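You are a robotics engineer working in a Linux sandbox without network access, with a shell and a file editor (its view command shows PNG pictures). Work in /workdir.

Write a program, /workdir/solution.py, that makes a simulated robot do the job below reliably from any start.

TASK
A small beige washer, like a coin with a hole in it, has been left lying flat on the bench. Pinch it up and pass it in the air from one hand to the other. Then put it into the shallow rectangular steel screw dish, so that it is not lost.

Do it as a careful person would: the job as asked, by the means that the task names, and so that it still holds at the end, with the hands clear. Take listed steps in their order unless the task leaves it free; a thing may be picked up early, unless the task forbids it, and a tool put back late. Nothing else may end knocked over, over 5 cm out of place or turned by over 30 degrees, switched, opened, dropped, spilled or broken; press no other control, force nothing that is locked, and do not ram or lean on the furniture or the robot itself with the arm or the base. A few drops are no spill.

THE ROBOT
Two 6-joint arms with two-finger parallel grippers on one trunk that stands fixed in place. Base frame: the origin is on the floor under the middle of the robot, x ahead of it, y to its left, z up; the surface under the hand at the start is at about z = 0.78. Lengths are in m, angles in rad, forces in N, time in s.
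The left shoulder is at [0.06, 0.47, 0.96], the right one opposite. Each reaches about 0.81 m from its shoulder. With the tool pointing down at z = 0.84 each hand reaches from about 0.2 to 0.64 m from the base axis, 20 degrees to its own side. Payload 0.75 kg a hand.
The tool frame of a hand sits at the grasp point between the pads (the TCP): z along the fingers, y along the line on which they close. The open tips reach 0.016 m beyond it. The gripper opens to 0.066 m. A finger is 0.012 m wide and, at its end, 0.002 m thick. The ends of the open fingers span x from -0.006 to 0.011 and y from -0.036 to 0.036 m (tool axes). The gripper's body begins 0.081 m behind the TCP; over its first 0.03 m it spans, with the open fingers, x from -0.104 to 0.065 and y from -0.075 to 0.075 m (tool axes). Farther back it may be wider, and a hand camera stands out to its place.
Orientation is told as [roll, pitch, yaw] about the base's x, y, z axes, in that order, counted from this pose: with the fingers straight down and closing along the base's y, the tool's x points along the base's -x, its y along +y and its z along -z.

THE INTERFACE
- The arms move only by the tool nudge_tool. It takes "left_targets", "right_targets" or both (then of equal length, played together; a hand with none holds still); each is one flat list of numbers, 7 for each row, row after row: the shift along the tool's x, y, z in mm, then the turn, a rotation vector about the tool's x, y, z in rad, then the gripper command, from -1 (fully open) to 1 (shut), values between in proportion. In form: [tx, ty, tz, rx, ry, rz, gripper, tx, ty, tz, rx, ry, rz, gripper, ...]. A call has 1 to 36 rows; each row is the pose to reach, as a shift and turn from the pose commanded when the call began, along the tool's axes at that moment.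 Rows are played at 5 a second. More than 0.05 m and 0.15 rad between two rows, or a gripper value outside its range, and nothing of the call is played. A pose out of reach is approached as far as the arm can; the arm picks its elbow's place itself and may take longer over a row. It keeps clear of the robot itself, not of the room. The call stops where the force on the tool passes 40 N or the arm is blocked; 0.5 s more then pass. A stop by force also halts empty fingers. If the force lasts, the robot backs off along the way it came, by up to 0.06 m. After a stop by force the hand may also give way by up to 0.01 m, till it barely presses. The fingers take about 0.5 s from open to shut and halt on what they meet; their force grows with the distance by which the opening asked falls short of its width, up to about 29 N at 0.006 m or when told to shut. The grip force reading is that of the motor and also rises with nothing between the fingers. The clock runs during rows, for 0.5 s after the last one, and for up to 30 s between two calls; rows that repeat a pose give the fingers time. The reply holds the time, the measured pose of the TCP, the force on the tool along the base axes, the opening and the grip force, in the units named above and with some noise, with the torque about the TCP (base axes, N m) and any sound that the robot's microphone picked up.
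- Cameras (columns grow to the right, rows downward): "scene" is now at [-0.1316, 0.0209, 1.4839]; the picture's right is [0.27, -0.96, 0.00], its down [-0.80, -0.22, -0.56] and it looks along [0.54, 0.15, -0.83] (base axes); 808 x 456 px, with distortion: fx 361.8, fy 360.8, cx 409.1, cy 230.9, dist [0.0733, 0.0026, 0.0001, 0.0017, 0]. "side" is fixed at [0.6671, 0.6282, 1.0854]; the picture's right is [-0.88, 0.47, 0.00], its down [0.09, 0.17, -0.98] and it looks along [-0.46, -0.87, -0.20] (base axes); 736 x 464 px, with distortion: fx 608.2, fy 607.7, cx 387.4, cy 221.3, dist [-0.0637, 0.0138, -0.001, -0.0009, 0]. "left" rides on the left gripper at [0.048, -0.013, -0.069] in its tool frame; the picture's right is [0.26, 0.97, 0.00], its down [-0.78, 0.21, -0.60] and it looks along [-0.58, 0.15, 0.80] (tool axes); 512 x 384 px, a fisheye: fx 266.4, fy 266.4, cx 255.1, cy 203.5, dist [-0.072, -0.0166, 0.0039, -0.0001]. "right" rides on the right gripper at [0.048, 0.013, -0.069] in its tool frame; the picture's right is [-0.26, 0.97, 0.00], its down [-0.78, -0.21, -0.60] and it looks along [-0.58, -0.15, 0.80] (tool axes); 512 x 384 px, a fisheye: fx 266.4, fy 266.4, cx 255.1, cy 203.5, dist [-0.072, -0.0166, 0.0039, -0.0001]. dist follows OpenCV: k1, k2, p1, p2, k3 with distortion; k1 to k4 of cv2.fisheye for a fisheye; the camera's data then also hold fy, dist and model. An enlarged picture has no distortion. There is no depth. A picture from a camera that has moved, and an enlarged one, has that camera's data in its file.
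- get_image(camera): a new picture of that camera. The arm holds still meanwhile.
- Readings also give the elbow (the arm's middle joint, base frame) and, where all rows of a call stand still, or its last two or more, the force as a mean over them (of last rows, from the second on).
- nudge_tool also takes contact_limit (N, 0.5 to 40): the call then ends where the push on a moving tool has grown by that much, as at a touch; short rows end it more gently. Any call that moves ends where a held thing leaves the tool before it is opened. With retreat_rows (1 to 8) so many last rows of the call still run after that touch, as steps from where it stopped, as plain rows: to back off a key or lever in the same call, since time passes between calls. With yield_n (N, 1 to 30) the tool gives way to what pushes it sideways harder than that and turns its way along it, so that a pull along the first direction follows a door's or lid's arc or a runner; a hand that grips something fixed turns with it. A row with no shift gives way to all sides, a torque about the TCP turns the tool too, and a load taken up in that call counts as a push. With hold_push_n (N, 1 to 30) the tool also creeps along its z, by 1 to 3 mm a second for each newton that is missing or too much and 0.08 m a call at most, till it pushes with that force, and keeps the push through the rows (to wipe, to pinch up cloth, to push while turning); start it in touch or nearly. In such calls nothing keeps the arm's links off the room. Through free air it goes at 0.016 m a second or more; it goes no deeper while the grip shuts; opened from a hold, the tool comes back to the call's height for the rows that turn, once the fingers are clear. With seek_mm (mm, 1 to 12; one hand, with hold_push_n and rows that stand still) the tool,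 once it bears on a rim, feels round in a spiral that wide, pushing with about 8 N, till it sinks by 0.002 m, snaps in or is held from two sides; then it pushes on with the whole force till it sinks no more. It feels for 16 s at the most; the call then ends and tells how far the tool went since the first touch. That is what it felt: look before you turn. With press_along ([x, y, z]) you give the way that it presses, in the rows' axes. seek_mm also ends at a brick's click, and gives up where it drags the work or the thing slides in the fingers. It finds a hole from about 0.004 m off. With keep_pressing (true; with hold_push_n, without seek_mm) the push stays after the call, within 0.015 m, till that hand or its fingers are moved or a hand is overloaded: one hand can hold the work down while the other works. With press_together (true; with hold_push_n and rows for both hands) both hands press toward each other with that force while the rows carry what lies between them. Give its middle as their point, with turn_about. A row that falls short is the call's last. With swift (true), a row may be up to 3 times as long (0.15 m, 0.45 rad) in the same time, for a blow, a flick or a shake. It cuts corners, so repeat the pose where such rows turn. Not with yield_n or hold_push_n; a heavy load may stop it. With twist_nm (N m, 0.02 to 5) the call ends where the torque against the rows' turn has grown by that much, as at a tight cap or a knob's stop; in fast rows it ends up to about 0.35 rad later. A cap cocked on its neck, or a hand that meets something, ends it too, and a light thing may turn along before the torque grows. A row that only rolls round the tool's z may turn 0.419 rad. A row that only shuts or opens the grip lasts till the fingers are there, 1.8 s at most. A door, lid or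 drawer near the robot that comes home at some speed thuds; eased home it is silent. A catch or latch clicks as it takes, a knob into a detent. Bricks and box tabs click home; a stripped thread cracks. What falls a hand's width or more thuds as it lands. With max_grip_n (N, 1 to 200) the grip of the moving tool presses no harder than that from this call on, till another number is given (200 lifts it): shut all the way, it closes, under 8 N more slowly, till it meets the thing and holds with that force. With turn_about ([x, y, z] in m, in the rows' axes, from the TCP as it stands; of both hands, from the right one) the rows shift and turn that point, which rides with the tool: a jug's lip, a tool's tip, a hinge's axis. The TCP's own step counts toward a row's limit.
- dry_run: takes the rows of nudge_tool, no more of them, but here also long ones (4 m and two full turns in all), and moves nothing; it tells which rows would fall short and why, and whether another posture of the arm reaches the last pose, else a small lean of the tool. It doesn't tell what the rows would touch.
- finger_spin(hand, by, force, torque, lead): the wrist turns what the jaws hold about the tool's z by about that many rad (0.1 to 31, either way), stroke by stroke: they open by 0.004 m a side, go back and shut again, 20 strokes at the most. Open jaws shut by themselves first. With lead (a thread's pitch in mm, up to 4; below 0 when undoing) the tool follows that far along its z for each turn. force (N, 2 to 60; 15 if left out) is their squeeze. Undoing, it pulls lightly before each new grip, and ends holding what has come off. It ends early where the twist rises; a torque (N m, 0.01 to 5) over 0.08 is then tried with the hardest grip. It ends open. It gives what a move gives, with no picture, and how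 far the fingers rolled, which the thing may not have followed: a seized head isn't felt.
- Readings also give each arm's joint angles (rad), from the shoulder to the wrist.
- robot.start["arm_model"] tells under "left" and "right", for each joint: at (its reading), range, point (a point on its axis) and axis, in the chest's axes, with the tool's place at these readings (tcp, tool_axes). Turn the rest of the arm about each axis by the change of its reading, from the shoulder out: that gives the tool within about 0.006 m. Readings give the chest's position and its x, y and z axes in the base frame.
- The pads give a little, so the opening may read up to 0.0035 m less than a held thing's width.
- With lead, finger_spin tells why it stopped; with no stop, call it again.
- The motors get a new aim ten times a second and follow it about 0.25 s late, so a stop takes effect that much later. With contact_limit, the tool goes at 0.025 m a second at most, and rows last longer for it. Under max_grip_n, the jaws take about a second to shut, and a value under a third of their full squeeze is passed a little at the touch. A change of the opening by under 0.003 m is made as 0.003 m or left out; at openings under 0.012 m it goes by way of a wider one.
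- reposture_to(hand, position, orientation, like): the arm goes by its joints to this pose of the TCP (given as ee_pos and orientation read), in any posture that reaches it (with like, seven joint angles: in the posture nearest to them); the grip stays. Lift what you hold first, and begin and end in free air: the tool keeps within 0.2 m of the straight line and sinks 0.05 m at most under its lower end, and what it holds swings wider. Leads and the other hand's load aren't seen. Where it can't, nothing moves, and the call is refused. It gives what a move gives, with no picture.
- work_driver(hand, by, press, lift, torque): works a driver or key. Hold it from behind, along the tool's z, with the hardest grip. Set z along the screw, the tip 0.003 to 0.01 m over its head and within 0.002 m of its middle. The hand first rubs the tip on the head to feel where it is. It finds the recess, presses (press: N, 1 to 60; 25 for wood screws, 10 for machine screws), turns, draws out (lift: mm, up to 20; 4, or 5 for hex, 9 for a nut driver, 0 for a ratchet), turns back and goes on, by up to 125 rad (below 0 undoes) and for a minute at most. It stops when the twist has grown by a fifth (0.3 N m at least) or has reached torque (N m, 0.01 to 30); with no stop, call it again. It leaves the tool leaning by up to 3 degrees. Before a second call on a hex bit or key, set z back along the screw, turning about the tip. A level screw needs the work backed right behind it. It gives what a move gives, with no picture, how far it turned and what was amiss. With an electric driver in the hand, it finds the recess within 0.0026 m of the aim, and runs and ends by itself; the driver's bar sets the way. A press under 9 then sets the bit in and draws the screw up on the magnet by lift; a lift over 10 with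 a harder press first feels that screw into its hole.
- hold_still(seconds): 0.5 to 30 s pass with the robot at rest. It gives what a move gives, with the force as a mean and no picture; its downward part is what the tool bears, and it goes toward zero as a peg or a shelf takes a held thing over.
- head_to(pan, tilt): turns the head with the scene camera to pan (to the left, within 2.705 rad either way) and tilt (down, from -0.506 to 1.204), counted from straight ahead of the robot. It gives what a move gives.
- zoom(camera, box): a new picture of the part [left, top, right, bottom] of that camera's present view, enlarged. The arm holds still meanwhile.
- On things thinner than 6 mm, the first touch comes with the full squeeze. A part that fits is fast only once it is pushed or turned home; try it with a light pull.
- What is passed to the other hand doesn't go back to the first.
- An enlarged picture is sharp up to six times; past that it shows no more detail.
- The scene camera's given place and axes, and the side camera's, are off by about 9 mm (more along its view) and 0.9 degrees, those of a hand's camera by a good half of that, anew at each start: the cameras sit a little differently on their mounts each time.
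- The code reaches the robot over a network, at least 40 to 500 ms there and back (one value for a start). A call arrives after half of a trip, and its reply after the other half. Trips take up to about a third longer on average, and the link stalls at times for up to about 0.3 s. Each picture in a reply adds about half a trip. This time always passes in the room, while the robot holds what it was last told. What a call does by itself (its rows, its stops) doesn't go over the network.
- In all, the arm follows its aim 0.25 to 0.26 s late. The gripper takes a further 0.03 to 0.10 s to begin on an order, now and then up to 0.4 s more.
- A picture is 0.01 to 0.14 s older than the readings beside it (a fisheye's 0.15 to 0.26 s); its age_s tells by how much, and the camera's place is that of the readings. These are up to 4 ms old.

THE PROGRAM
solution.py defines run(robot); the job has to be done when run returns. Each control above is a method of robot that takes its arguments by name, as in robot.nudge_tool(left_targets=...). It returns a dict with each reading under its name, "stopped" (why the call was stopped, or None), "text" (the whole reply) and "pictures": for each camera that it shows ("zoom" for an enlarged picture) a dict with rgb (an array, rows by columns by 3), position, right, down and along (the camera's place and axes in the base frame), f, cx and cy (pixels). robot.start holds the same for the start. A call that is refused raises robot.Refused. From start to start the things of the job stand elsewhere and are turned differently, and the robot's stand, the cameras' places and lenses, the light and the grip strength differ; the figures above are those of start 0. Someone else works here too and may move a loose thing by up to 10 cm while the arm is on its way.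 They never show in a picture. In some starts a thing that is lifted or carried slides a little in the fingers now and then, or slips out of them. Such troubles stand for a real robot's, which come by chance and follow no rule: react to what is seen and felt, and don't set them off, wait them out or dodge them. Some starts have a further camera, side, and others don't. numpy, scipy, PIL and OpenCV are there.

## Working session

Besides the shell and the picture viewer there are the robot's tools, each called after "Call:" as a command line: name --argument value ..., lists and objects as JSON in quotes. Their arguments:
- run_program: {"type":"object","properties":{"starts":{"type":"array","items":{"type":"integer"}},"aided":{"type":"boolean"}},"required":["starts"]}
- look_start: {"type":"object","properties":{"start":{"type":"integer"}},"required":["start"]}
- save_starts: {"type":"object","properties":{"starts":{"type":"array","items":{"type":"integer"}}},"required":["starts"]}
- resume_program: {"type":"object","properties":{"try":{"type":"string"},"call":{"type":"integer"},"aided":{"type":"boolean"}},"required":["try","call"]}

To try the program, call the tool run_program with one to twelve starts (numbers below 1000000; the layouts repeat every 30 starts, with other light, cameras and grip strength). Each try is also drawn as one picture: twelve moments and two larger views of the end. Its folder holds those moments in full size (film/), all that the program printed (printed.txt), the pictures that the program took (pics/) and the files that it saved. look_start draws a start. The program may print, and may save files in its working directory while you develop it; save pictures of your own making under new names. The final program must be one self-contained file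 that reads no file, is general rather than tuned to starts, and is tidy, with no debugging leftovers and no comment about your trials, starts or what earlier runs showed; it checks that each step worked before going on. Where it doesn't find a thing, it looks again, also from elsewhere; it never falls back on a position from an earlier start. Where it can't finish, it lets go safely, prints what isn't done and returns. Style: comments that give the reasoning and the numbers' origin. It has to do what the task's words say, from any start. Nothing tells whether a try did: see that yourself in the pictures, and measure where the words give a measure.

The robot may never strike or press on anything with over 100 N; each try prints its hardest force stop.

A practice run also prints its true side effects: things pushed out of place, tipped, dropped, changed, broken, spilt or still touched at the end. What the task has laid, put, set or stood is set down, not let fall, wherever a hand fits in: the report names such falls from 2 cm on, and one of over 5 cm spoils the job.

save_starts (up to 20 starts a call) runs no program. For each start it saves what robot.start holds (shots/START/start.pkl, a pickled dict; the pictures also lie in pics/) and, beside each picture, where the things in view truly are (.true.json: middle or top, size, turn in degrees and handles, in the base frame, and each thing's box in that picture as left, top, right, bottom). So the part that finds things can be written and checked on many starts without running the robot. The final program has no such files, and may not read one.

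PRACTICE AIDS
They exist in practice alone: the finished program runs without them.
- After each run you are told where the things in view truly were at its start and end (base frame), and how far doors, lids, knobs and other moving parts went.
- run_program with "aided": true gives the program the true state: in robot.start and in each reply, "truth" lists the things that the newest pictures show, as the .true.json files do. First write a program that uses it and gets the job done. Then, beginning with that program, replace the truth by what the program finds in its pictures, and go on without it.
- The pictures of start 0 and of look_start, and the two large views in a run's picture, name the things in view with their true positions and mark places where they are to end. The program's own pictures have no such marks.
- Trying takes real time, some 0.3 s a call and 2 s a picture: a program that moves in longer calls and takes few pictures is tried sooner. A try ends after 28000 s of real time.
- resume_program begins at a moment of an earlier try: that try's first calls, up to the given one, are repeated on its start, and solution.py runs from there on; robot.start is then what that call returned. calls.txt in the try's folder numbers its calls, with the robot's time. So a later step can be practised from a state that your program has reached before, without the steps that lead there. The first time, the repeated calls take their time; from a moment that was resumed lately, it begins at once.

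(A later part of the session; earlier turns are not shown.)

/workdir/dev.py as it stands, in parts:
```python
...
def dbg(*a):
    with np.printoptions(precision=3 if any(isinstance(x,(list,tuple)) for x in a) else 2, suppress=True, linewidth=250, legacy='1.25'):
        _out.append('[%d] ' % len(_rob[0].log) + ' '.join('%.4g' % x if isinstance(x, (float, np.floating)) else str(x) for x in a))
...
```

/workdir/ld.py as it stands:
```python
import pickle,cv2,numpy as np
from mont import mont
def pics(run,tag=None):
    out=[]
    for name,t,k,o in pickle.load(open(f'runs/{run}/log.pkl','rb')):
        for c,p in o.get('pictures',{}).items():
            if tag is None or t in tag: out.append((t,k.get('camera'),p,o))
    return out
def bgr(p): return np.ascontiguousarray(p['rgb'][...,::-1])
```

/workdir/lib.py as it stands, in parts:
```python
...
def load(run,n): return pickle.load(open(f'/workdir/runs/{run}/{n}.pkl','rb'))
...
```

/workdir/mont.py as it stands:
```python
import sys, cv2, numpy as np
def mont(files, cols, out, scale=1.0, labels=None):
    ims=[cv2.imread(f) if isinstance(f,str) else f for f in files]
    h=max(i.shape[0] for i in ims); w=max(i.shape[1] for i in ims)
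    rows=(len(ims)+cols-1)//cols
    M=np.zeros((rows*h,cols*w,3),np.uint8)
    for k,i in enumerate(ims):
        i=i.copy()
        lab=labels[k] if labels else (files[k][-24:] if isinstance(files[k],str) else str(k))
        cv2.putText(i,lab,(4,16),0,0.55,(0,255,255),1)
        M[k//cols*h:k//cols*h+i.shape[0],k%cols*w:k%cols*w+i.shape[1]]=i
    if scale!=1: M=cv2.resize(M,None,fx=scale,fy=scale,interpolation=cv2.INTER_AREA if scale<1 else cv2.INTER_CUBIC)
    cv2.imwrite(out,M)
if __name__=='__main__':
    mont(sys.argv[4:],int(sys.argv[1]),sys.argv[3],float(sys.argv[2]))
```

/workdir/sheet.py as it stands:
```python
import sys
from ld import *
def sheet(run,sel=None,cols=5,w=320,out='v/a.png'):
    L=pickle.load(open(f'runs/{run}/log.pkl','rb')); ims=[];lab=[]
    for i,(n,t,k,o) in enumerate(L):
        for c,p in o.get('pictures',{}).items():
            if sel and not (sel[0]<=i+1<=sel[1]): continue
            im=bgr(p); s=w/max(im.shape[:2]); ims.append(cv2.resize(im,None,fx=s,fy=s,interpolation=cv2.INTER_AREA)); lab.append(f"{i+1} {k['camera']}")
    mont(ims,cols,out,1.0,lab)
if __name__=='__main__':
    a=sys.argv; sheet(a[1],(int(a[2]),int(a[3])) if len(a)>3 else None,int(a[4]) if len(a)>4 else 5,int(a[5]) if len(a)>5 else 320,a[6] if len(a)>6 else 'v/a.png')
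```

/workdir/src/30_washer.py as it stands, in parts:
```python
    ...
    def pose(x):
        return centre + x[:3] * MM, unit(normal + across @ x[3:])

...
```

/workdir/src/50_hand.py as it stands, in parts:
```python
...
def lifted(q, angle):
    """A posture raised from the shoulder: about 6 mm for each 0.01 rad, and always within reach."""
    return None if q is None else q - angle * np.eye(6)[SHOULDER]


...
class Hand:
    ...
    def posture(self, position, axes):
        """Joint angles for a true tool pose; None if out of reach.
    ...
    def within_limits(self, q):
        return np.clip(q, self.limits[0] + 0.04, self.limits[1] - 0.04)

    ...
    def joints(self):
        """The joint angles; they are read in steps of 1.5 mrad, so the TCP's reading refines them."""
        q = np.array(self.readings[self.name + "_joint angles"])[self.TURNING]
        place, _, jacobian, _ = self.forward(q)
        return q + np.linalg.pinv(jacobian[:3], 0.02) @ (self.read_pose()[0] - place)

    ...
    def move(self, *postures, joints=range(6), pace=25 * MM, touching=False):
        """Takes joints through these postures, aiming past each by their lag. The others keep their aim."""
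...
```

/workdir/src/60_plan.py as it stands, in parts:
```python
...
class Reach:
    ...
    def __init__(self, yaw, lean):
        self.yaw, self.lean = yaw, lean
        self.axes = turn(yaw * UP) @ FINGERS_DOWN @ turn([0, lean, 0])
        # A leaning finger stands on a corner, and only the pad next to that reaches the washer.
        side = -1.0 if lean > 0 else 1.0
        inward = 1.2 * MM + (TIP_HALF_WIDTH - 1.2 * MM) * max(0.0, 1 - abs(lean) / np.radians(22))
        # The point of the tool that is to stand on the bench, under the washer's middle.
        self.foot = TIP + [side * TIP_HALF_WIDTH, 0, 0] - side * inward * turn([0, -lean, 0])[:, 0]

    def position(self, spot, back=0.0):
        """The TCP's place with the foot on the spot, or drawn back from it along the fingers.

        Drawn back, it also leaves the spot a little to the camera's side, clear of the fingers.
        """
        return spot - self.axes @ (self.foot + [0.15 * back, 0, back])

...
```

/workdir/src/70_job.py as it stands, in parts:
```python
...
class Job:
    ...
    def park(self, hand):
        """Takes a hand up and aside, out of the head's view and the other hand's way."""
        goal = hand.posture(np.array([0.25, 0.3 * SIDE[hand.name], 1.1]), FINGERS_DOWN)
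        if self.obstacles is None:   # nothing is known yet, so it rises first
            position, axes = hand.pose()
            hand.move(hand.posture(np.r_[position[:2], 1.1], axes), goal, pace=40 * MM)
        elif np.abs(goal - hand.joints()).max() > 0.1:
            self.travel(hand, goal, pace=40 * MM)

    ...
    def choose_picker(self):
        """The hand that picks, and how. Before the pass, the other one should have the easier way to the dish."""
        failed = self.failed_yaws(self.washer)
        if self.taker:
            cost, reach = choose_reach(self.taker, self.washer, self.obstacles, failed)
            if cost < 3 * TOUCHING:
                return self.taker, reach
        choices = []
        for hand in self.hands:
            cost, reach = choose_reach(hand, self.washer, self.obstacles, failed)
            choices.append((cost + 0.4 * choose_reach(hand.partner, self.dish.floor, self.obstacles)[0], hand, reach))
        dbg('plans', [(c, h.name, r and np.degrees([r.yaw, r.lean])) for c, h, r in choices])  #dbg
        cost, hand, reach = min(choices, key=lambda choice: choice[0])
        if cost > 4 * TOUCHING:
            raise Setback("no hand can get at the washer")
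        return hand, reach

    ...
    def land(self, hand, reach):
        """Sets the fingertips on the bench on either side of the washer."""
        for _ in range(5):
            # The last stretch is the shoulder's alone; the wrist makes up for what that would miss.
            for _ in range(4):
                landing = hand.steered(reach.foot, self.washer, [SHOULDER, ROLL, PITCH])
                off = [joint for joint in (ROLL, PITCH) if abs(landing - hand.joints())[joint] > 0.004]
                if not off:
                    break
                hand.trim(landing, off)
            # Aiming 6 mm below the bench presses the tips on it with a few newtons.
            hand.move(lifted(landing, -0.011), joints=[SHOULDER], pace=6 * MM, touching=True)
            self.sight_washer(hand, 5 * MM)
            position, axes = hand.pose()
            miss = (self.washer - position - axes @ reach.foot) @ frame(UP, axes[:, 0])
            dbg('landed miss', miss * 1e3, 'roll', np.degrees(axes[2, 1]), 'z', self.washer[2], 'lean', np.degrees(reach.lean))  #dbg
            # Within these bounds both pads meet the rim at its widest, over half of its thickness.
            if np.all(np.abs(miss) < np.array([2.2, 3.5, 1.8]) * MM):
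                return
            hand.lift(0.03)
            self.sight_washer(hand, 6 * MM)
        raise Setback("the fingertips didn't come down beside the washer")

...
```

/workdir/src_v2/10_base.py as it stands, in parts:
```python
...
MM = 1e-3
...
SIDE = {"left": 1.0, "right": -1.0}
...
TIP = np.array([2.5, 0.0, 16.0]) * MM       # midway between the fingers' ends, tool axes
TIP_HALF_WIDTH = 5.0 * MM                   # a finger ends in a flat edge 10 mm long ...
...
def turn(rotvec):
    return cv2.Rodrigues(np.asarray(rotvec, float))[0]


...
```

Call:
run_program --starts '[4,10,12,17,25,23]' --aided true

```text
start 4: the program ran to its end; ended at 130 s after 70 calls; force stops 0; side effects: none; picture: runs/014_start4/film.png
truly, at the start (base frame, m): washer middle [0.349, 0.01, 0.781], turned 24.0 degrees; screw dish top [0.54, -0.05, 0.783], turned -90.0 degrees; fan rotor middle [0.447, -0.31, 0.885], turned to -0.0 degrees (shut 0.0, open 360.0); fume fan middle [0.45, -0.31, 0.867], turned -90.0 degrees; fume fan switch middle [0.409, -0.265, 0.802], turned to -12.0 degrees (shut -12.0, open 12.0); fume fan plug middle [0.49, -0.453, 0.88], turned 180.0 degrees; scorched fuse middle [0.371, -0.18, 0.783], turned -60.0 degrees; black test lead middle [0.399, 0.139, 0.789]; battery middle [0.35, -0.112, 0.787], turned 5.0 degrees; red test lead middle [0.367, 0.269, 0.793]; fume fan cord middle [0.479, -0.42, 0.802]; bench power supply switch middle [0.614, -0.274, 0.814], turned to -12.0 degrees (shut -12.0, open 12.0); voltage dial middle [0.606, -0.328, 0.813], turned to 0.0 degrees (shut 0.0, open 270.0); black meter plug middle [0.388, 0.308, 0.812], turned -84.0 degrees; battery middle [0.35, -0.038, 0.787], turned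 -10.0 degrees; red meter plug middle [0.401, 0.309, 0.812], turned -84.0 degrees
truly, at the end (base frame, m): washer middle [0.546, -0.045, 0.785], turned -23.0 degrees; screw dish top [0.54, -0.051, 0.783], turned -90.0 degrees; fan rotor middle [0.447, -0.31, 0.885], turned to -0.0 degrees (shut 0.0, open 360.0); black meter plug middle [0.388, 0.308, 0.812], turned -84.0 degrees; red meter plug middle [0.401, 0.309, 0.812], turned -84.0 degrees; fume fan middle [0.45, -0.31, 0.867], turned -90.0 degrees; red test lead middle [0.367, 0.269, 0.793]; fume fan switch middle [0.409, -0.265, 0.802], turned to -12.0 degrees (shut -12.0, open 12.0); multimeter dial middle [0.431, 0.338, 0.81], turned to 0.0 degrees (shut 0.0, open 324.0); fume fan plug middle [0.49, -0.453, 0.88], turned 180.0 degrees; red test probe middle [0.441, 0.385, 0.81], turned -91.0 degrees; scorched fuse middle [0.371, -0.18, 0.783], turned -60.0 degrees; multimeter middle [0.436, 0.339, 0.794], turned -84.0 degrees; battery middle [0.35, -0.112, 0.787], turned 5.0 degrees; black test lead middle [0.399, 0.139, 0.789]; fume fan cord middle [0.479, -0.42, 0.802]
truly, parts that move: fan rotor turns from 0 (shut) to 360 (open) degrees: -0 at the start, -0 to -0 on the way, -0 at the end; fume fan switch turns from -12 (shut) to 12 (open) degrees: -12 at the start, -12 to -12 on the way, -12 at the end; bench power supply switch turns from -12 (shut) to 12 (open) degrees: -12 at the start, -12 to -12 on the way, -12 at the end; voltage dial turns from 0 (shut) to 270 (open) degrees: 0 at the start, 0 to 0 on the way, 0 at the end; multimeter dial turns from 0 (shut) to 324 (open) degrees: 0 at the start, 0 to 0 on the way, 0 at the end; soldering station switch turns from -12 (shut) to 12 (open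) degrees: -12 at the start, -12 to -12 on the way, -12 at the end
Done: the washer was passed from hand to hand and lies in the dish.

start 10: the program ran to its end; ended at 229 s after 108 calls; force stops 0; side effects: none; picture: runs/014_start10/film.png
truly, at the start (base frame, m): washer middle [0.464, 0.06, 0.781], turned 10.0 degrees; screw dish top [0.54, 0.05, 0.783], turned -90.0 degrees; black test lead middle [0.399, 0.239, 0.789]; fan rotor middle [0.447, -0.21, 0.885], turned to -0.0 degrees (shut 0.0, open 360.0); red test lead middle [0.367, 0.369, 0.793]; battery middle [0.35, 0.062, 0.787], turned -10.0 degrees; battery middle [0.35, -0.012, 0.787], turned 5.0 degrees; scorched fuse middle [0.371, -0.08, 0.783], turned -60.0 degrees; black meter plug middle [0.388, 0.408, 0.812], turned -84.0 degrees; red meter plug middle [0.401, 0.409, 0.812], turned -84.0 degrees; fume fan switch middle [0.409, -0.165, 0.802], turned to -12.0 degrees (shut -12.0, open 12.0); fume fan middle [0.45, -0.21, 0.867], turned -90.0 degrees; fork terminal middle [0.51, 0.342, 0.785], turned -90.0 degrees; multimeter dial middle [0.431, 0.438, 0.81], turned to 0.0 degrees (shut 0.0, open 324.0); black test probe middle [0.561, 0.31, 0.785], turned -148.0 degrees; multimeter middle [0.436, 0.439, 0.794], turned -84.0 degrees
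truly, at the end (base frame, m): washer middle [0.538, 0.052, 0.785], turned 46.0 degrees; screw dish top [0.541, 0.05, 0.783], turned -90.0 degrees; fan rotor middle [0.447, -0.21, 0.885], turned to -0.0 degrees (shut 0.0, open 360.0); fume fan plug middle [0.49, -0.353, 0.88], turned 180.0 degrees; black meter plug middle [0.388, 0.408, 0.812], turned -84.0 degrees; red test lead middle [0.367, 0.369, 0.793]; red meter plug middle [0.401, 0.409, 0.812], turned -84.0 degrees; fume fan middle [0.45, -0.21, 0.867], turned -90.0 degrees; black test lead middle [0.399, 0.239, 0.789]; multimeter dial middle [0.431, 0.438, 0.81], turned to 0.0 degrees (shut 0.0, open 324.0); fume fan switch middle [0.409, -0.165, 0.802], turned to -12.0 degrees (shut -12.0, open 12.0); fume fan cord middle [0.479, -0.32, 0.802]; multimeter middle [0.436, 0.439, 0.794], turned -84.0 degrees; red test probe middle [0.441, 0.485, 0.81], turned -91.0 degrees; battery middle [0.35, 0.062, 0.787], turned -10.0 degrees; fork terminal middle [0.51, 0.342, 0.785], turned -90.0 degrees
truly, parts that move: fan rotor turns from 0 (shut) to 360 (open) degrees: -0 at the start, -0 to -0 on the way, -0 at the end; fume fan switch turns from -12 (shut) to 12 (open) degrees: -12 at the start, -12 to -12 on the way, -12 at the end; multimeter dial turns from 0 (shut) to 324 (open) degrees: 0 at the start, 0 to 0 on the way, 0 at the end; bench power supply switch turns from -12 (shut) to 12 (open) degrees: -12 at the start, -12 to -12 on the way, -12 at the end; voltage dial turns from 0 (shut) to 270 (open) degrees: 0 at the start, 0 to 0 on the way, 0 at the end; soldering station switch turns from -12 (shut) to 12 (open) degrees: -12 at the start, -12 to -12 on the way, -12 at the end; temperature dial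 turns from 0 (shut) to 270 (open) degrees: 0 at the start, 0 to 0 on the way, 0 at the end
Setback: the washer isn't in the right hand.
Done: the washer was passed from hand to hand and lies in the dish.

start 12: the program ran to its end; ended at 3 s after 1 calls; force stops 0; side effects: none; picture: runs/014_start12/film.png
truly, at the start (base frame, m): washer middle [0.31, -0.192, 0.781], turned 170.0 degrees; screw dish top [0.44, -0.05, 0.783], turned -90.0 degrees; fume fan plug middle [0.39, -0.453, 0.88], turned 180.0 degrees; fan rotor middle [0.347, -0.31, 0.885], turned to -0.0 degrees (shut 0.0, open 360.0); black test lead middle [0.299, 0.139, 0.789]; fume fan middle [0.35, -0.31, 0.867], turned -90.0 degrees; battery middle [0.25, -0.038, 0.787], turned -10.0 degrees; screw dish middle [0.44, -0.05, 0.787], turned -90.0 degrees; fume fan cord middle [0.379, -0.42, 0.802]; voltage dial middle [0.506, -0.328, 0.813], turned to 0.0 degrees (shut 0.0, open 270.0); bench power supply plug middle [0.62, -0.453, 0.88], turned 180.0 degrees; black test probe middle [0.461, 0.21, 0.785], turned -148.0 degrees; battery middle [0.25, -0.112, 0.787], turned 5.0 degrees; bench power supply middle [0.572, -0.31, 0.835], turned -90.0 degrees; bench power supply switch middle [0.514, -0.274, 0.814], turned to -12.0 degrees (shut -12.0, open 12.0); pliers middle [0.557, 0.085, 0.788], turned -98.0 degrees
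truly, at the end (base frame, m): washer middle [0.31, -0.192, 0.781], turned 170.0 degrees; screw dish top [0.44, -0.05, 0.783], turned -90.0 degrees; fan rotor middle [0.347, -0.31, 0.885], turned to -0.0 degrees (shut 0.0, open 360.0); black test lead middle [0.299, 0.139, 0.789]; battery middle [0.25, -0.038, 0.787], turned -10.0 degrees; screw dish middle [0.44, -0.05, 0.787], turned -90.0 degrees; fume fan middle [0.35, -0.31, 0.867], turned -90.0 degrees; fume fan plug middle [0.39, -0.453, 0.88], turned 180.0 degrees; black test probe middle [0.461, 0.21, 0.785], turned -148.0 degrees; battery middle [0.25, -0.112, 0.787], turned 5.0 degrees; fume fan switch middle [0.309, -0.265, 0.802], turned to -12.0 degrees (shut -12.0, open 12.0); pliers middle [0.557, 0.085, 0.788], turned -98.0 degrees; fork terminal middle [0.41, 0.242, 0.785], turned -90.0 degrees; red test lead middle [0.267, 0.269, 0.793]; red meter plug middle [0.301, 0.309, 0.812], turned -84.0 degrees; black meter plug middle [0.288, 0.308, 0.812], turned -84.0 degrees
truly, parts that move: fan rotor turns from 0 (shut) to 360 (open) degrees: -0 at the start, -0 to -0 on the way, -0 at the end; voltage dial turns from 0 (shut) to 270 (open) degrees: 0 at the start, 0 to 0 on the way, 0 at the end; bench power supply switch turns from -12 (shut) to 12 (open) degrees: -12 at the start, -12 to -12 on the way, -12 at the end; fume fan switch turns from -12 (shut) to 12 (open) degrees: -12 at the start, -12 to -12 on the way, -12 at the end
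Setback: the left arm can't reach where it has to go.
Setback: the left arm can't reach where it has to go.
Setback: the left arm can't reach where it has to go.
Setback: the left arm can't reach where it has to go.
Setback: the left arm can't reach where it has to go.
Setback: the left arm can't reach where it has to go.
Setback: the left arm can't reach where it has to go.
Setback: the left arm can't reach where it has to go.
Setback: the left arm can't reach where it has to go.
Setback: the left arm can't reach where it has to go.
Not done: the washer wasn't passed from hand to hand.

start 17: the program ran to its end; ended at 132 s after 73 calls; force stops 0; side effects: none; picture: runs/014_start17/film.png
truly, at the start (base frame, m): washer middle [0.372, -0.128, 0.781], turned 76.0 degrees; screw dish top [0.49, 0.0, 0.783], turned -90.0 degrees; fan rotor middle [0.397, -0.26, 0.885], turned to -0.0 degrees (shut 0.0, open 360.0); black test lead middle [0.349, 0.189, 0.789]; fume fan middle [0.4, -0.26, 0.867], turned -90.0 degrees; battery middle [0.3, 0.012, 0.787], turned -10.0 degrees; fume fan plug middle [0.44, -0.403, 0.88], turned 180.0 degrees; fume fan switch middle [0.359, -0.215, 0.802], turned to -12.0 degrees (shut -12.0, open 12.0); battery middle [0.3, -0.062, 0.787], turned 5.0 degrees; screw dish middle [0.49, 0.0, 0.787], turned -90.0 degrees; fume fan cord middle [0.429, -0.37, 0.802]; red test lead middle [0.317, 0.319, 0.793]; scorched fuse middle [0.321, -0.13, 0.783], turned -60.0 degrees; black test probe middle [0.511, 0.26, 0.785], turned -148.0 degrees; fork terminal middle [0.46, 0.292, 0.785], turned -90.0 degrees; black meter plug middle [0.338, 0.358, 0.812], turned -84.0 degrees
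truly, at the end (base frame, m): washer middle [0.487, -0.014, 0.785], turned -155.0 degrees; screw dish top [0.49, 0.0, 0.783], turned -90.0 degrees; fan rotor middle [0.397, -0.26, 0.885], turned to -0.0 degrees (shut 0.0, open 360.0); black meter plug middle [0.338, 0.358, 0.812], turned -84.0 degrees; red meter plug middle [0.351, 0.359, 0.812], turned -84.0 degrees; fume fan plug middle [0.44, -0.403, 0.88], turned 180.0 degrees; fume fan middle [0.4, -0.26, 0.867], turned -90.0 degrees; red test lead middle [0.317, 0.319, 0.793]; multimeter dial middle [0.381, 0.388, 0.81], turned to 0.0 degrees (shut 0.0, open 324.0); fume fan switch middle [0.359, -0.215, 0.802], turned to -12.0 degrees (shut -12.0, open 12.0); red test probe middle [0.391, 0.435, 0.81], turned -91.0 degrees; multimeter middle [0.386, 0.389, 0.794], turned -84.0 degrees; black test lead middle [0.349, 0.189, 0.789]; fume fan cord middle [0.429, -0.37, 0.802]; fork terminal middle [0.46, 0.292, 0.785], turned -90.0 degrees; scorched fuse middle [0.321, -0.13, 0.783], turned -60.0 degrees
truly, parts that move: fan rotor turns from 0 (shut) to 360 (open) degrees: -0 at the start, -0 to -0 on the way, -0 at the end; fume fan switch turns from -12 (shut) to 12 (open) degrees: -12 at the start, -12 to -12 on the way, -12 at the end; voltage dial turns from 0 (shut) to 270 (open) degrees: 0 at the start, 0 to 0 on the way, 0 at the end; bench power supply switch turns from -12 (shut) to 12 (open) degrees: -12 at the start, -12 to -12 on the way, -12 at the end; multimeter dial turns from 0 (shut) to 324 (open) degrees: 0 at the start, 0 to 0 on the way, 0 at the end; soldering station switch turns from -12 (shut) to 12 (open) degrees: -12 at the start, -12 to -12 on the way, -12 at the end
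Done: the washer was passed from hand to hand and lies in the dish.

start 25: the program ran to its end; ended at 142 s after 73 calls; force stops 0; side effects: none; picture: runs/014_start25/film.png
truly, at the start (base frame, m): washer middle [0.513, 0.08, 0.781], turned -99.0 degrees; screw dish top [0.54, 0.0, 0.783], turned -90.0 degrees; fan rotor middle [0.447, -0.26, 0.885], turned to -0.0 degrees (shut 0.0, open 360.0); fume fan middle [0.45, -0.26, 0.867], turned -90.0 degrees; fume fan switch middle [0.409, -0.215, 0.802], turned to -12.0 degrees (shut -12.0, open 12.0); scorched fuse middle [0.371, -0.13, 0.783], turned -60.0 degrees; battery middle [0.35, -0.062, 0.787], turned 5.0 degrees; black test lead middle [0.399, 0.189, 0.789]; red test lead middle [0.367, 0.319, 0.793]; black meter plug middle [0.388, 0.358, 0.812], turned -84.0 degrees; red meter plug middle [0.401, 0.359, 0.812], turned -84.0 degrees; battery middle [0.35, 0.012, 0.787], turned -10.0 degrees; multimeter dial middle [0.431, 0.388, 0.81], turned to 0.0 degrees (shut 0.0, open 324.0); fume fan plug middle [0.49, -0.403, 0.88], turned 180.0 degrees; fork terminal middle [0.51, 0.292, 0.785], turned -90.0 degrees; multimeter middle [0.436, 0.389, 0.794], turned -84.0 degrees
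truly, at the end (base frame, m): washer middle [0.545, 0.001, 0.785], turned 6.0 degrees; screw dish top [0.54, 0.0, 0.783], turned -90.0 degrees; fan rotor middle [0.447, -0.26, 0.885], turned to -0.0 degrees (shut 0.0, open 360.0); black meter plug middle [0.388, 0.358, 0.812], turned -84.0 degrees; red meter plug middle [0.401, 0.359, 0.812], turned -84.0 degrees; red test lead middle [0.367, 0.319, 0.793]; fume fan middle [0.45, -0.26, 0.867], turned -90.0 degrees; fume fan plug middle [0.49, -0.403, 0.88], turned 180.0 degrees; multimeter dial middle [0.431, 0.388, 0.81], turned to 0.0 degrees (shut 0.0, open 324.0); fume fan switch middle [0.409, -0.215, 0.802], turned to -12.0 degrees (shut -12.0, open 12.0); black test lead middle [0.399, 0.189, 0.789]; red test probe middle [0.441, 0.435, 0.81], turned -91.0 degrees; multimeter middle [0.436, 0.389, 0.794], turned -84.0 degrees; scorched fuse middle [0.371, -0.13, 0.783], turned -60.0 degrees; fume fan cord middle [0.479, -0.37, 0.802]; fork terminal middle [0.51, 0.292, 0.785], turned -90.0 degrees
truly, parts that move: fan rotor turns from 0 (shut) to 360 (open) degrees: -0 at the start, -0 to -0 on the way, -0 at the end; fume fan switch turns from -12 (shut) to 12 (open) degrees: -12 at the start, -12 to -12 on the way, -12 at the end; multimeter dial turns from 0 (shut) to 324 (open) degrees: 0 at the start, 0 to 0 on the way, 0 at the end; bench power supply switch turns from -12 (shut) to 12 (open) degrees: -12 at the start, -12 to -12 on the way, -12 at the end; soldering station switch turns from -12 (shut) to 12 (open) degrees: -12 at the start, -12 to -12 on the way, -12 at the end; temperature dial turns from 0 (shut) to 270 (open) degrees: 0 at the start, 0 to 0 on the way, 0 at the end
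Done: the washer was passed from hand to hand and lies in the dish.

start 23: the program ran to its end; ended at 150 s after 75 calls; force stops 0; side effects: none; picture: runs/014_start23/film.png
truly, at the start (base frame, m): washer middle [0.323, -0.076, 0.781], turned 16.0 degrees; screw dish top [0.49, -0.05, 0.783], turned -90.0 degrees; fan rotor middle [0.397, -0.31, 0.885], turned to -0.0 degrees (shut 0.0, open 360.0); fume fan middle [0.4, -0.31, 0.867], turned -90.0 degrees; black test lead middle [0.349, 0.139, 0.789]; fume fan switch middle [0.359, -0.265, 0.802], turned to -12.0 degrees (shut -12.0, open 12.0); scorched fuse middle [0.321, -0.18, 0.783], turned -60.0 degrees; battery middle [0.3, -0.112, 0.787], turned 5.0 degrees; battery middle [0.3, -0.038, 0.787], turned -10.0 degrees; red test lead middle [0.317, 0.269, 0.793]; black meter plug middle [0.338, 0.308, 0.812], turned -84.0 degrees; red meter plug middle [0.351, 0.309, 0.812], turned -84.0 degrees; fume fan plug middle [0.44, -0.453, 0.88], turned 180.0 degrees; fork terminal middle [0.46, 0.242, 0.785], turned -90.0 degrees; screw dish middle [0.49, -0.05, 0.787], turned -90.0 degrees; multimeter dial middle [0.381, 0.338, 0.81], turned to 0.0 degrees (shut 0.0, open 324.0)
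truly, at the end (base frame, m): washer middle [0.494, -0.05, 0.785], turned -153.0 degrees; screw dish top [0.492, -0.052, 0.783], turned -90.0 degrees; fan rotor middle [0.397, -0.31, 0.885], turned to -0.0 degrees (shut 0.0, open 360.0); black meter plug middle [0.338, 0.308, 0.812], turned -84.0 degrees; red meter plug middle [0.351, 0.309, 0.812], turned -84.0 degrees; fume fan middle [0.4, -0.31, 0.867], turned -90.0 degrees; red test lead middle [0.317, 0.269, 0.793]; multimeter dial middle [0.381, 0.338, 0.81], turned to 0.0 degrees (shut 0.0, open 324.0); fume fan plug middle [0.44, -0.453, 0.88], turned 180.0 degrees; fume fan switch middle [0.359, -0.265, 0.802], turned to -12.0 degrees (shut -12.0, open 12.0); red test probe middle [0.391, 0.385, 0.81], turned -91.0 degrees; multimeter middle [0.386, 0.339, 0.794], turned -84.0 degrees; scorched fuse middle [0.321, -0.18, 0.783], turned -60.0 degrees; fume fan cord middle [0.429, -0.42, 0.802]; black test lead middle [0.349, 0.139, 0.789]; battery middle [0.3, -0.112, 0.787], turned 5.0 degrees
truly, parts that move: fan rotor turns from 0 (shut) to 360 (open) degrees: -0 at the start, -0 to -0 on the way, -0 at the end; fume fan switch turns from -12 (shut) to 12 (open) degrees: -12 at the start, -12 to -12 on the way, -12 at the end; multimeter dial turns from 0 (shut) to 324 (open) degrees: 0 at the start, 0 to 0 on the way, 0 at the end; bench power supply switch turns from -12 (shut) to 12 (open) degrees: -12 at the start, -12 to -12 on the way, -12 at the end; voltage dial turns from 0 (shut) to 270 (open) degrees: 0 at the start, 0 to 0 on the way, 0 at the end; soldering station switch turns from -12 (shut) to 12 (open) degrees: -12 at the start, -12 to -12 on the way, -12 at the end
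Done: the washer was passed from hand to hand and lies in the dish.
```

```bash
cd /workdir && cat runs/014_start12/dbg.txt | head -3; grep -v "guess\|  fit\|  move\|mount\|travel" runs/014_start10/dbg.txt | sed 's/array//g' | cut -c1-170; python3 - <<'E'
from lib import *
s=load('014_start12','start')
for h in SIDE: print(s[h+'_ee_pos'],s[h+'_orientation'],s[h+'_joint angles'])
E
```

```text
[0] SETBACK the left arm can't reach where it has to go
[0] SETBACK the left arm can't reach where it has to go
[0] SETBACK the left arm can't reach where it has to go
[5] survey [(1.6142807129133947, ([0.479, 0.062, 0.78 ]), True), (0.513869103706344, ([ 0.642, -0.094,  0.78 ]), False), (0.5077107890283881, ([0.592, 0.014, 0.78 ]), Fal
[5] plans [(8.27192729525293, 'left', ([315., -15.])), (7.328525518061499, 'right', ([ 45., -35.]))]
[22]    seen (([ 17.324,  12.801, 108.342]), ([-29.854,  -0.223, -48.903]), ([-18.023,   6.085,   8.566])) (70, 90)
[24]    seen (([17.897, -4.183, 72.726]), ([-33.754,   0.013, -46.298]), ([ 1.04 , -0.84 ,  0.562])) (72, 98)
[26]    seen (([24.086, -6.569, 30.564]), ([-34.516,   1.066, -45.72 ]), ([ 1.333, -1.972,  0.114])) (72, 98)
[31]    seen (([ 3.609,  0.206, 15.25 ]), ([-32.473,  -1.013, -47.194]), ([ 0.179,  1.229, -0.995])) (72, 83)
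[31] landed miss [-1.58 -0.24 -0.17] roll -1.013 z 0.7864 lean -35
[36] lifted 0
[36] SETBACK the washer isn't in the right hand
[40] survey [(1.515097513490751, ([0.485, 0.071, 0.78 ]), True), (0.5011668218543136, ([0.538, 0.011, 0.78 ]), False), (0.4963208890430046, ([0.592, 0.014, 0.78 ]), False
[40] plans [(8.171675215356426, 'left', ([315., -15.])), (9.94705938027688, 'right', ([ 60., -35.]))]
[43]    seen (([ 28.892,  -8.927, 119.217]), ([-15.28 ,  -1.516, -55.2  ]), ([-13.274,  -0.245,   0.981])) (71, 90)
[45]    seen (([15.548, -2.439, 70.784]), ([-14.866,  -0.048, -55.333]), ([-0.36 , -1.146,  0.259])) (72, 126)
[47]    seen (([17.658, -1.188, 32.261]), ([-16.85 ,  -0.001, -54.762]), ([-0.992, -0.253, -0.515])) (72, 116)
[52]    seen (([ 1.989,  1.142, 13.626]), ([-14.443,  -0.568, -55.443]), ([ 0.268, -0.079, -0.466])) (72, 106)
[52] landed miss [-2.33 -1.17  0.69] roll -0.5676 z 0.7805 lean -15
[54]    seen (([ 6.459,  1.284, 21.823]), ([-14.887,  -0.357, -55.327]), ([0.017, 0.196, 0.236])) (72, 104)
[60]    seen (([ 3.699,  0.811, 12.978]), ([-14.525,  -0.235, -55.423]), ([ 0.166, -0.091, -0.036])) (72, 96)
[60] landed miss [-0.5  -0.83  0.9 ] roll -0.2355 z 0.7807 lean -15
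[65] lifted 0.0167
[66]    held (([ 1.015, -0.047, -3.702]), ([-15.278,  -1.04 , -55.211]), ([-0.185, -0.047, -0.681])) (72, 89)
[66]    meeting (2.16, 0.27, 0.33, 0.12000000000000002, -1)
[68]    held (([ 0.608, -0.141, -3.337]), ([-15.132,  -0.043, -55.261]), ([-0.407, -0.094,  0.366])) (70, 94)
[71]    seen (([34.859, 11.132, 83.749]), ([ -1.402,   0.031, -57.279]), ([20.068, -3.397,  3.477])) (0, 61)
[73]    seen (([ 9.677, -0.526, 67.125]), ([ -0.825,  -2.384, -57.24 ]), ([-0.344,  2.026, -0.241])) (0, 63)
[75]    seen (([ 2.261, -2.798, 44.87 ]), ([  0.097,   0.019, -57.296]), ([-1.797,  0.021,  0.201])) (0, 62)
[77]    seen (([ 2.482, -1.177, 28.035]), ([  0.14 ,   0.339, -57.295]), ([-1.255,  0.309,  0.418])) (0, 63)
[79]    seen (([ 2.434, -1.82 ,  8.58 ]), ([ -0.196,   0.178, -57.295]), ([-1.185,  0.116,  1.305])) (0, 66)
[79] meeting miss [-0.07 -1.82  0.08]
[81]    seen (([ 3.53 , -1.494,  7.654]), ([ -0.551,  -0.174, -57.293]), ([-0.509,  0.264, -0.313])) (0, 64)
[81] meeting miss [ 1.03 -1.49 -0.85]
[85] taken 0.0167 0.0163
[86]    held (([ 1.072, -0.029, -8.685]), ([ -0.424,  -0.578, -57.291]), ([ 0.042, -0.029, -0.339])) (0, 49)
[90]    held (([ 1.036, -0.   , -8.68 ]), ([ -0.224,  -0.308, -57.295]), ([-0.037,  0.029,  0.005])) (0, 52)
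[93] dish 0.8322 [537.   52.5 806. ] 93
[94]    held (([ 0.915,  0.012, -8.737]), ([ -0.264,  -0.069, -57.295]), ([-0.12 ,  0.012, -0.057])) (0, 64)
[96] dish2 0.5917 [-1.5 -6.   0. ] 0.5878 [-1.5 -6.   0. ]
[103] dish2 0.32 [-7.5  4.5  0. ] 0.3191 [-7.5  4.5  0. ]
[103] down at [ 9.74  4.18 -3.48] -25.06
[106] dish2 0.5764 [ 9.  -1.5  0. ] 0.5795 [ 9.  -1.5  0. ]
[107]    seen (([45.223, -2.593, 46.568]), ([-37.547,   1.462, -43.253]), ([ 0.962, -0.638,  0.637])) (0, 69)
[107] in dish (([1.702, 5.039, 0.161]), -33.210686521027945)
[108] cpu 32.8
[0.3508, 0.05, 1.0299] [0.011, 0.007, -0.002] [0.965, 0.602, 0.0, 0.782, 0.0, 1.772, 0.963]
[0.4067, -0.3914, 1.0876] [-0.002, 0.01, 0.002] [0.223, -0.002, 0.0, 1.482, 0.0, 1.672, 0.22]
```

```bash
cd /workdir && cat > tr.py <<'E'
from lib import *
L=load(sys.argv[1],'log'); a,b=int(sys.argv[2]),int(sys.argv[3])
for i,(n,_,k,o) in enumerate(L,1):
    if a<=i<=b:
        w=[t for t in (o.get('truth') or []) if 'washer' in str(t.get('name',t.get('thing','')))]
        h=[x for x in k if x.endswith('targets')]
        heard=[l for l in o['text'].split('\n') if l.startswith('heard')]
        print(i,n,h and h[0][0],'t',o.get('clock'),'open',o.get('left_opening'),o.get('right_opening'),'F',o.get('left_gripper_force'),o.get('right_gripper_force'),o.get('stopped'),heard,[ {kk:v for kk,v in t.items() if kk in('middle','top')} for t in w])
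E
python3 tr.py 014_start10 29 41; python3 sheet.py 014_start10 26 31 2 500
```

```text
29 nudge_tool r t 60.4 open 0.0309 0.0309 F 0.1 0.0 None [] [{}]
30 nudge_tool r t 62.9 open 0.0309 0.0309 F 0.1 0.0 None [] [{}]
31 zoom [] t None open None None F None None None [] [{}]
32 nudge_tool r t 65.7 open 0.0309 0.0282 F 0.0 0.2 None [] [{}]
33 nudge_tool r t 67.5 open 0.0309 0.0224 F 0.0 1.2 None [] [{}]
34 nudge_tool r t 69.1 open 0.0309 0.0187 F 0.1 0.8 None [] [{}]
35 nudge_tool r t 71.1 open 0.0309 0.0 F 0.1 17.7 None [] [{}]
36 nudge_tool r t 74.0 open 0.0309 0.0 F 0.1 18.3 None [] [{}]
37 nudge_tool r t 78.3 open 0.0309 0.0 F 0.0 18.2 None [] [{}]
38 head_to [] t 79.8 open 0.0309 0.0 F 0.1 18.1 None [] [{}]
39 get_image [] t None open None None F None None None [] [{}]
40 zoom [] t None open None None F None None None [] [{}]
41 nudge_tool l t 84.4 open 0.0309 0.0 F 0.0 18.5 None [] [{}]
```

View /workdir/v/a.png

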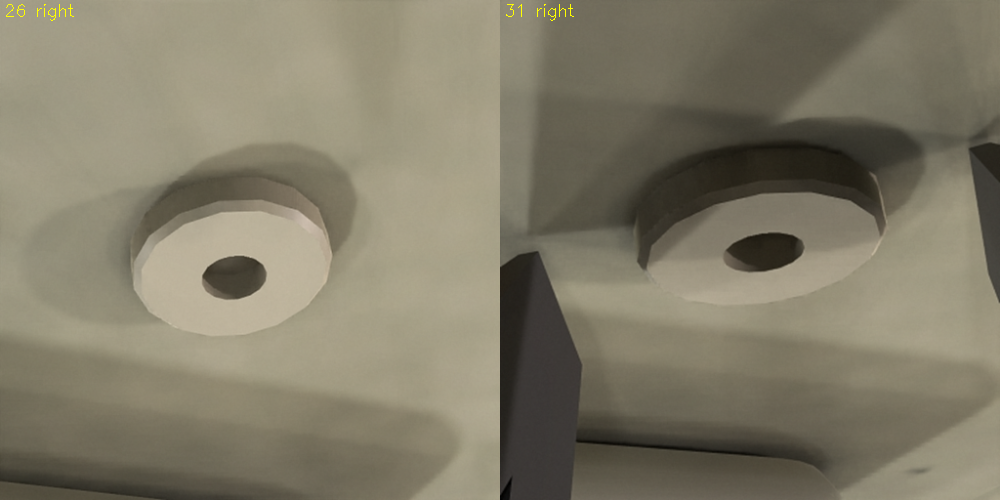

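```bash
cd /workdir && for f in runs/01[014]*/dbg.txt; do grep -h "landed miss\|lifted\|held\|seen" $f | awk -v f=$f '/landed miss/{l=$0} /lifted/{printf "%s %s %s\n", f, l, $3}' ; done | sed 's/runs.//; s/.dbg.txt//' | cut -c1-130; grep -h "held\|meeting\|taken\|down at\|in dish" runs/014_start{4,17,25,23}/dbg.txt | sed 's/array//g; s/\.\([0-9]\)[0-9]*/.\1/g; s/  */ /g' | cut -c1-130
```

```text
010_start15 [38] landed miss [-1.44 -1.38  0.9 ] roll -0.2321 z 0.7815 lean -10 0.0165
010_start2 [29] landed miss [-1.2  -0.96  1.01] roll -0.6442 z 0.7858 lean -5 0.0162
010_start7 [35] landed miss [-0.1   0.3   1.21] roll 0.7451 z 0.7784 lean 0 0.0164
010_start8 [40] landed miss [-1.73 -1.11  1.25] roll 0.08667 z 0.7808 lean 0 0.0165
011_start13 [34] landed miss [ 1.32  0.91 -0.74] roll 5.804 z 0.7781 lean 20 0.0162
011_start15 [28] landed miss [-1.53  0.3   0.92] roll 0.4349 z 0.7811 lean -15 0.0165
011_start2 [29] landed miss [-1.33 -0.01  0.98] roll 0.008843 z 0.7861 lean -10 0.0162
011_start8 [29] landed miss [0.09 1.68 0.11] roll 1.066 z 0.7809 lean -25 0.0163
014_start10 [31] landed miss [-1.58 -0.24 -0.17] roll -1.013 z 0.7864 lean -35 0
014_start10 [60] landed miss [-0.5  -0.83  0.9 ] roll -0.2355 z 0.7807 lean -15 0.0167
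014_start17 [25] landed miss [-0.87  0.14  0.8 ] roll 1.131 z 0.7811 lean 10 0.0164
014_start23 [29] landed miss [-0.35  0.24  0.65] roll -0.05847 z 0.7864 lean -15 0.0164
014_start25 [27] landed miss [-0.71 -1.14  0.32] roll -0.3057 z 0.78 lean -15 0.0164
014_start4 [25] landed miss [ 0.01 -0.34  0.84] roll -0.06435 z 0.7793 lean -10 0.0164
[31] held (([ 1.0, 0. , -3.2]), ([ -9.5, -0.5, -56.4]), ([-0.1, 0. , -0.0])) (72, 89)
[31] meeting (1.3, 0.1, 0.2, 2.7e-17, -1)
[34] held (([ 0.9, 0.0, -3.1]), ([ -9.4, -0.4, -56.5]), ([-0.0, 0.0, 0.1 ])) (68, 102)
[45] meeting miss [ 0.6 -0.6 0.4]
[49] taken 0.0 0.0
[50] held (([-0.4 , 0.0, -8.1]), ([ 0.7 , 0.6, -57.2]), ([-1.0, 0.0, -1.0])) (0, 48)
[54] held (([-0.3 , 0.0, -8.2]), ([ 0.5, 0.4 , -57.2]), ([ 0.0 , 0.0, -0.1])) (0, 48)
[57] held (([-0.3, 0.0, -8.1]), ([ 0.6, 0.5, -57.2]), ([0.0, 0.0, 0.0])) (0, 60)
[65] down at [5. 5.3 2.2] -29.8
[69] in dish (([4.7, 6.2, 6.0]), -29.8)
[31] held (([-2.3, 0.1, -3.3]), ([ 10.0 , 0.5, -56.4]), ([-0.3, 0.1, -0.0])) (60, 99)
[31] meeting (2.0, 0.2, 0.2, 0.1, -1)
[34] held (([-2.2, 0.1, -3.4]), ([ 9.9, 0.1, -56.4 ]), ([ 0.0, 0.0, -0.1])) (60, 113)
[45] meeting miss [-1.4 0.7 -0.0]
[47] meeting miss [-0.0 0.3 -2.0]
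[51] taken 0.0 0.0
[52] held (([-0.6, -0.0, -9.6 ]), ([ -0.8, 0.1, -57.2 ]), ([-0.6, -0.0, -0.1 ])) (0, 57)
[56] held (([-0.6, -0.0, -9.5]), ([ -0.7, 0.0, -57.2 ]), ([-0.0 , 0.0, 0.0])) (0, 60)
[59] held (([ 0.9, -0.0, -5.6]), ([ -1.2, -0.1, -57.2]), ([ 1.6, -0.0, 3.8])) (0, 45)
[68] down at [ -3.6 -10.4 0.5] -30.3
[72] in dish (([ 0.0, -11.9, 3.9]), -33.3)
[33] held (([ 1.3, -0.1, -2.8]), ([-14.9, 0.4, -55.3]), ([ 0.2, -0.1, -0.4 ])) (71, 91)
[33] meeting (1.2, 0.1, 0.2, 0.0, 1)
[36] held (([ 1.1, -0.0, -2.4 ]), ([-14.8, 0.2 , -55.3]), ([-0.2, 0.0, 0.4])) (62, 95)
[47] meeting miss [ 1.0 -0.4 0.4]
[51] taken 0.0 0.0
[52] held (([ 1.0 , 0.0, -8.0]), ([ -0.1, -0.2, -57.2]), ([ 0.0 , 0.0, -0.9])) (0, 63)
[56] held (([ 1.1, 0.1, -8.2]), ([ -0.4, -0.3, -57.2]), ([ 0.0, 0.0 , -0.2 ])) (0, 63)
[59] held (([ 1.2, 0.1, -8.2]), ([ -0.2, -0.6 , -57.2]), ([0.1, 0.0, 0.0])) (0, 55)
[68] down at [ 5.2 -0.1 0.7] -29.8
[72] in dish (([ 6.1, -0.1, 4.0]), -28.8)
[35] held (([ 1.3, -0.0, -2.9]), ([-14.8, -0.0, -55.3]), ([-0.0, -0.0, -0.1])) (72, 71)
[35] meeting (1.3, 0.1, 0.2, 0.1, 1)
[37] held (([ 1.2, 0.0, -2.7]), ([-14.8 , -0.0, -55.3]), ([-0.0, 0.0, 0.2])) (53, 98)
[48] meeting miss [ 0.9 2.8 -0.3]
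[50] meeting miss [ 0.8 0.4 -0.2]
[54] taken 0.0 0.0
[55] held (([ 1.0, 0.0, -8.1]), ([ -0.7, 0.4, -57.2]), ([ 0.2, 0.0, -0.4])) (0, 61)
[59] held (([ 0.9, 0.0, -8.0]), ([ -0.4, 0.9, -57.2]), ([-0.1, -0.0, 0.1 ])) (0, 61)
[62] held (([ 1.1, 0.0 , -8.0]), ([ -0.8, 0.7, -57.2]), ([ 0.1, 0.0, -0.0])) (0, 64)
[70] down at [ 7.7 -2.1 -4.9] -27.2
[74] in dish (([3.7, 2.2, 0.4]), -31.2)
```

```bash
cd /workdir && cat > ed.py <<'E'
def sub(f,a,b,n=1):
    s=open(f).read(); assert s.count(a)==n,(f,a,s.count(a)); open(f,'w').write(s.replace(a,b))
def between(f,a,b,new):
    s=open(f).read(); i=s.index(a); j=s.index(b,i) if b else len(s); open(f,'w').write(s[:i]+new+s[j:])
B='src/10_base.py'; T='src/20_tips.py'; W='src/30_washer.py'; D='src/40_dish.py'; H='src/50_hand.py'; P='src/60_plan.py'; J='src/70_job.py'
E
python3 - <<'E'
from ed import *
sub(J,'''            position, axes = hand.pose()
            hand.move(hand.posture(np.r_[position[:2], 1.1], axes), goal, pace=40 * MM)
''','''            hand.move(hand.within_limits(lifted(hand.joints(), 0.2)), goal, pace=40 * MM)
''')
between(P,'        # A leaning finger stands on a corner','    def position(self, spot','''        # A leaning finger stands on a corner. Counted inward from that, its pad comes within
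        # 1.2 mm of the bench, and so covers half of the washer's rim, between these bounds.
        slopes = np.tan([np.radians(72) - abs(lean), max(abs(lean), 0.01)])
        bounds = np.minimum(1.2 * MM / slopes, 2 * TIP_HALF_WIDTH) * [-1, 1]
        self.slack = min(np.ptp(bounds) / 2 - 0.3 * MM, 2.2 * MM)
        # The point of the tool that is to stand on the bench, under the washer's middle.
        side = -1.0 if lean > 0 else 1.0
        self.foot = TIP + [side * TIP_HALF_WIDTH, 0, 0] - side * bounds.mean() * turn([0, -lean, 0])[:, 0]

''')
sub(J,'np.array([2.2, 3.5, 1.8]) * MM','[reach.slack, 3.5 * MM, 1.8 * MM]')
sub(J,'cost + 0.4 * choose_reach','cost + 0.25 * choose_reach')
E
./build.sh; cat > brief.sh <<'E'
#!/bin/bash
# brief.sh RUNPREFIX : one or two lines per start
for d in runs/$1*; do echo "== $d"; python3 - "$d" <<'P'
import sys,re
out=[];last=None
for l in open(sys.argv[1]+'/dbg.txt'):
    l=re.sub(r'(\.\d)\d+',r'\1',l.replace('array','')) if not re.search('lifted|taken|dish|survey',l) else l
    l=re.sub(r'\s+',' ',l).strip()
    m=re.match(r'\[(\d+)\] (.*)',l)
    if not m: out.append(l[:150]); continue
    n,t=m.groups()
    if t.startswith('landed'): out.append(n+':L'+re.search(r'\[.*\]',t)[0]+t.split('lean')[1])
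    elif t.startswith('meeting miss'): out.append(n+':M'+t[13:])
    elif t.startswith('meeting'): pass
    elif t.startswith('held'):
        v=re.findall(r'\[([^\]]*)\]',t)
        if not v: out.append(n+':heldNone')
        elif max(abs(float(x)) for x in v[2].split(','))>1.6: out.append(n+':SLID['+v[2]+']')
    elif t.startswith('dish2'): out.append('d%.2f'%float(t.split()[1]))
    elif t.startswith('dish '): out.append('D%.2f'%float(t.split()[1]))
    elif t.startswith('down at'): out.append('down%.0f'%float(t.split()[-1]))
    elif t.startswith('survey'): out.append(n+':S'+'/'.join('%.2f'%float(x) for x in re.findall(r'\((\d\.\d+),',t)[:2])+' '+'%.2f'%float(re.search(r'\)\] (\S+)',t)[1]))
    elif re.match('SETBACK|STOP|retake|SHORT',t): out.append(n+':'+t[:70])
print(' '.join(out))
P
done
E
chmod +x brief.sh; ./brief.sh 014
```

```text
1354 solution.py
== runs/014_start10
5:S1.61/0.51 0.79 31:L[-1.5 -0.2 -0.1] -35 36:SETBACK the washer isn't in the right hand 40:S1.52/0.50 0.80 52:L[-2.3 -1.1 0.6] -15 60:L[-0.5 -0.8 0.9 ] -15 79:M[-0.0 -1.8 0.0] 81:M[ 1.0 -1.4 -0.8] D0.83 d0.59 d0.32 down-25 d0.58
== runs/014_start12
0:SETBACK the left arm can't reach where it has to go 0:SETBACK the left arm can't reach where it has to go 0:SETBACK the left arm can't reach where it has to go 0:SETBACK the left arm can't reach where it has to go 0:SETBACK the left arm can't reach where it has to go 0:SETBACK the left arm can't reach where it has to go 0:SETBACK the left arm can't reach where it has to go 0:SETBACK the left arm can't reach where it has to go 0:SETBACK the left arm can't reach where it has to go 0:SETBACK the left arm can't reach where it has to go
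== runs/014_start17
5:S1.75/0.59 0.77 25:L[-0.8 0.1 0.8 ] 10 45:M[-1.4 0.7 -0.0] 47:M[-0.0 0.3 -2.0] D0.77 59:SLID[ 1.6, -0.0, 3.8] d0.47 d0.44 down-30 d0.55
== runs/014_start23
5:S1.53/0.46 0.82 29:L[-0.3 0.2 0.6] -15 48:M[ 0.9 2.8 -0.3] 50:M[ 0.8 0.4 -0.2] D0.70 d0.55 d0.45 down-27 d0.67
== runs/014_start25
5:S1.17/0.52 0.76 27:L[-0.7 -1.1 0.3] -15 47:M[ 1.0 -0.4 0.4] D0.84 d0.64 d0.55 down-30 d0.66
== runs/014_start4
5:S1.40/0.54 0.74 25:L[ 0.0 -0.3 0.8] -10 45:M[ 0.6 -0.6 0.4] D0.49 d0.41 d0.33 down-30 d0.39
```

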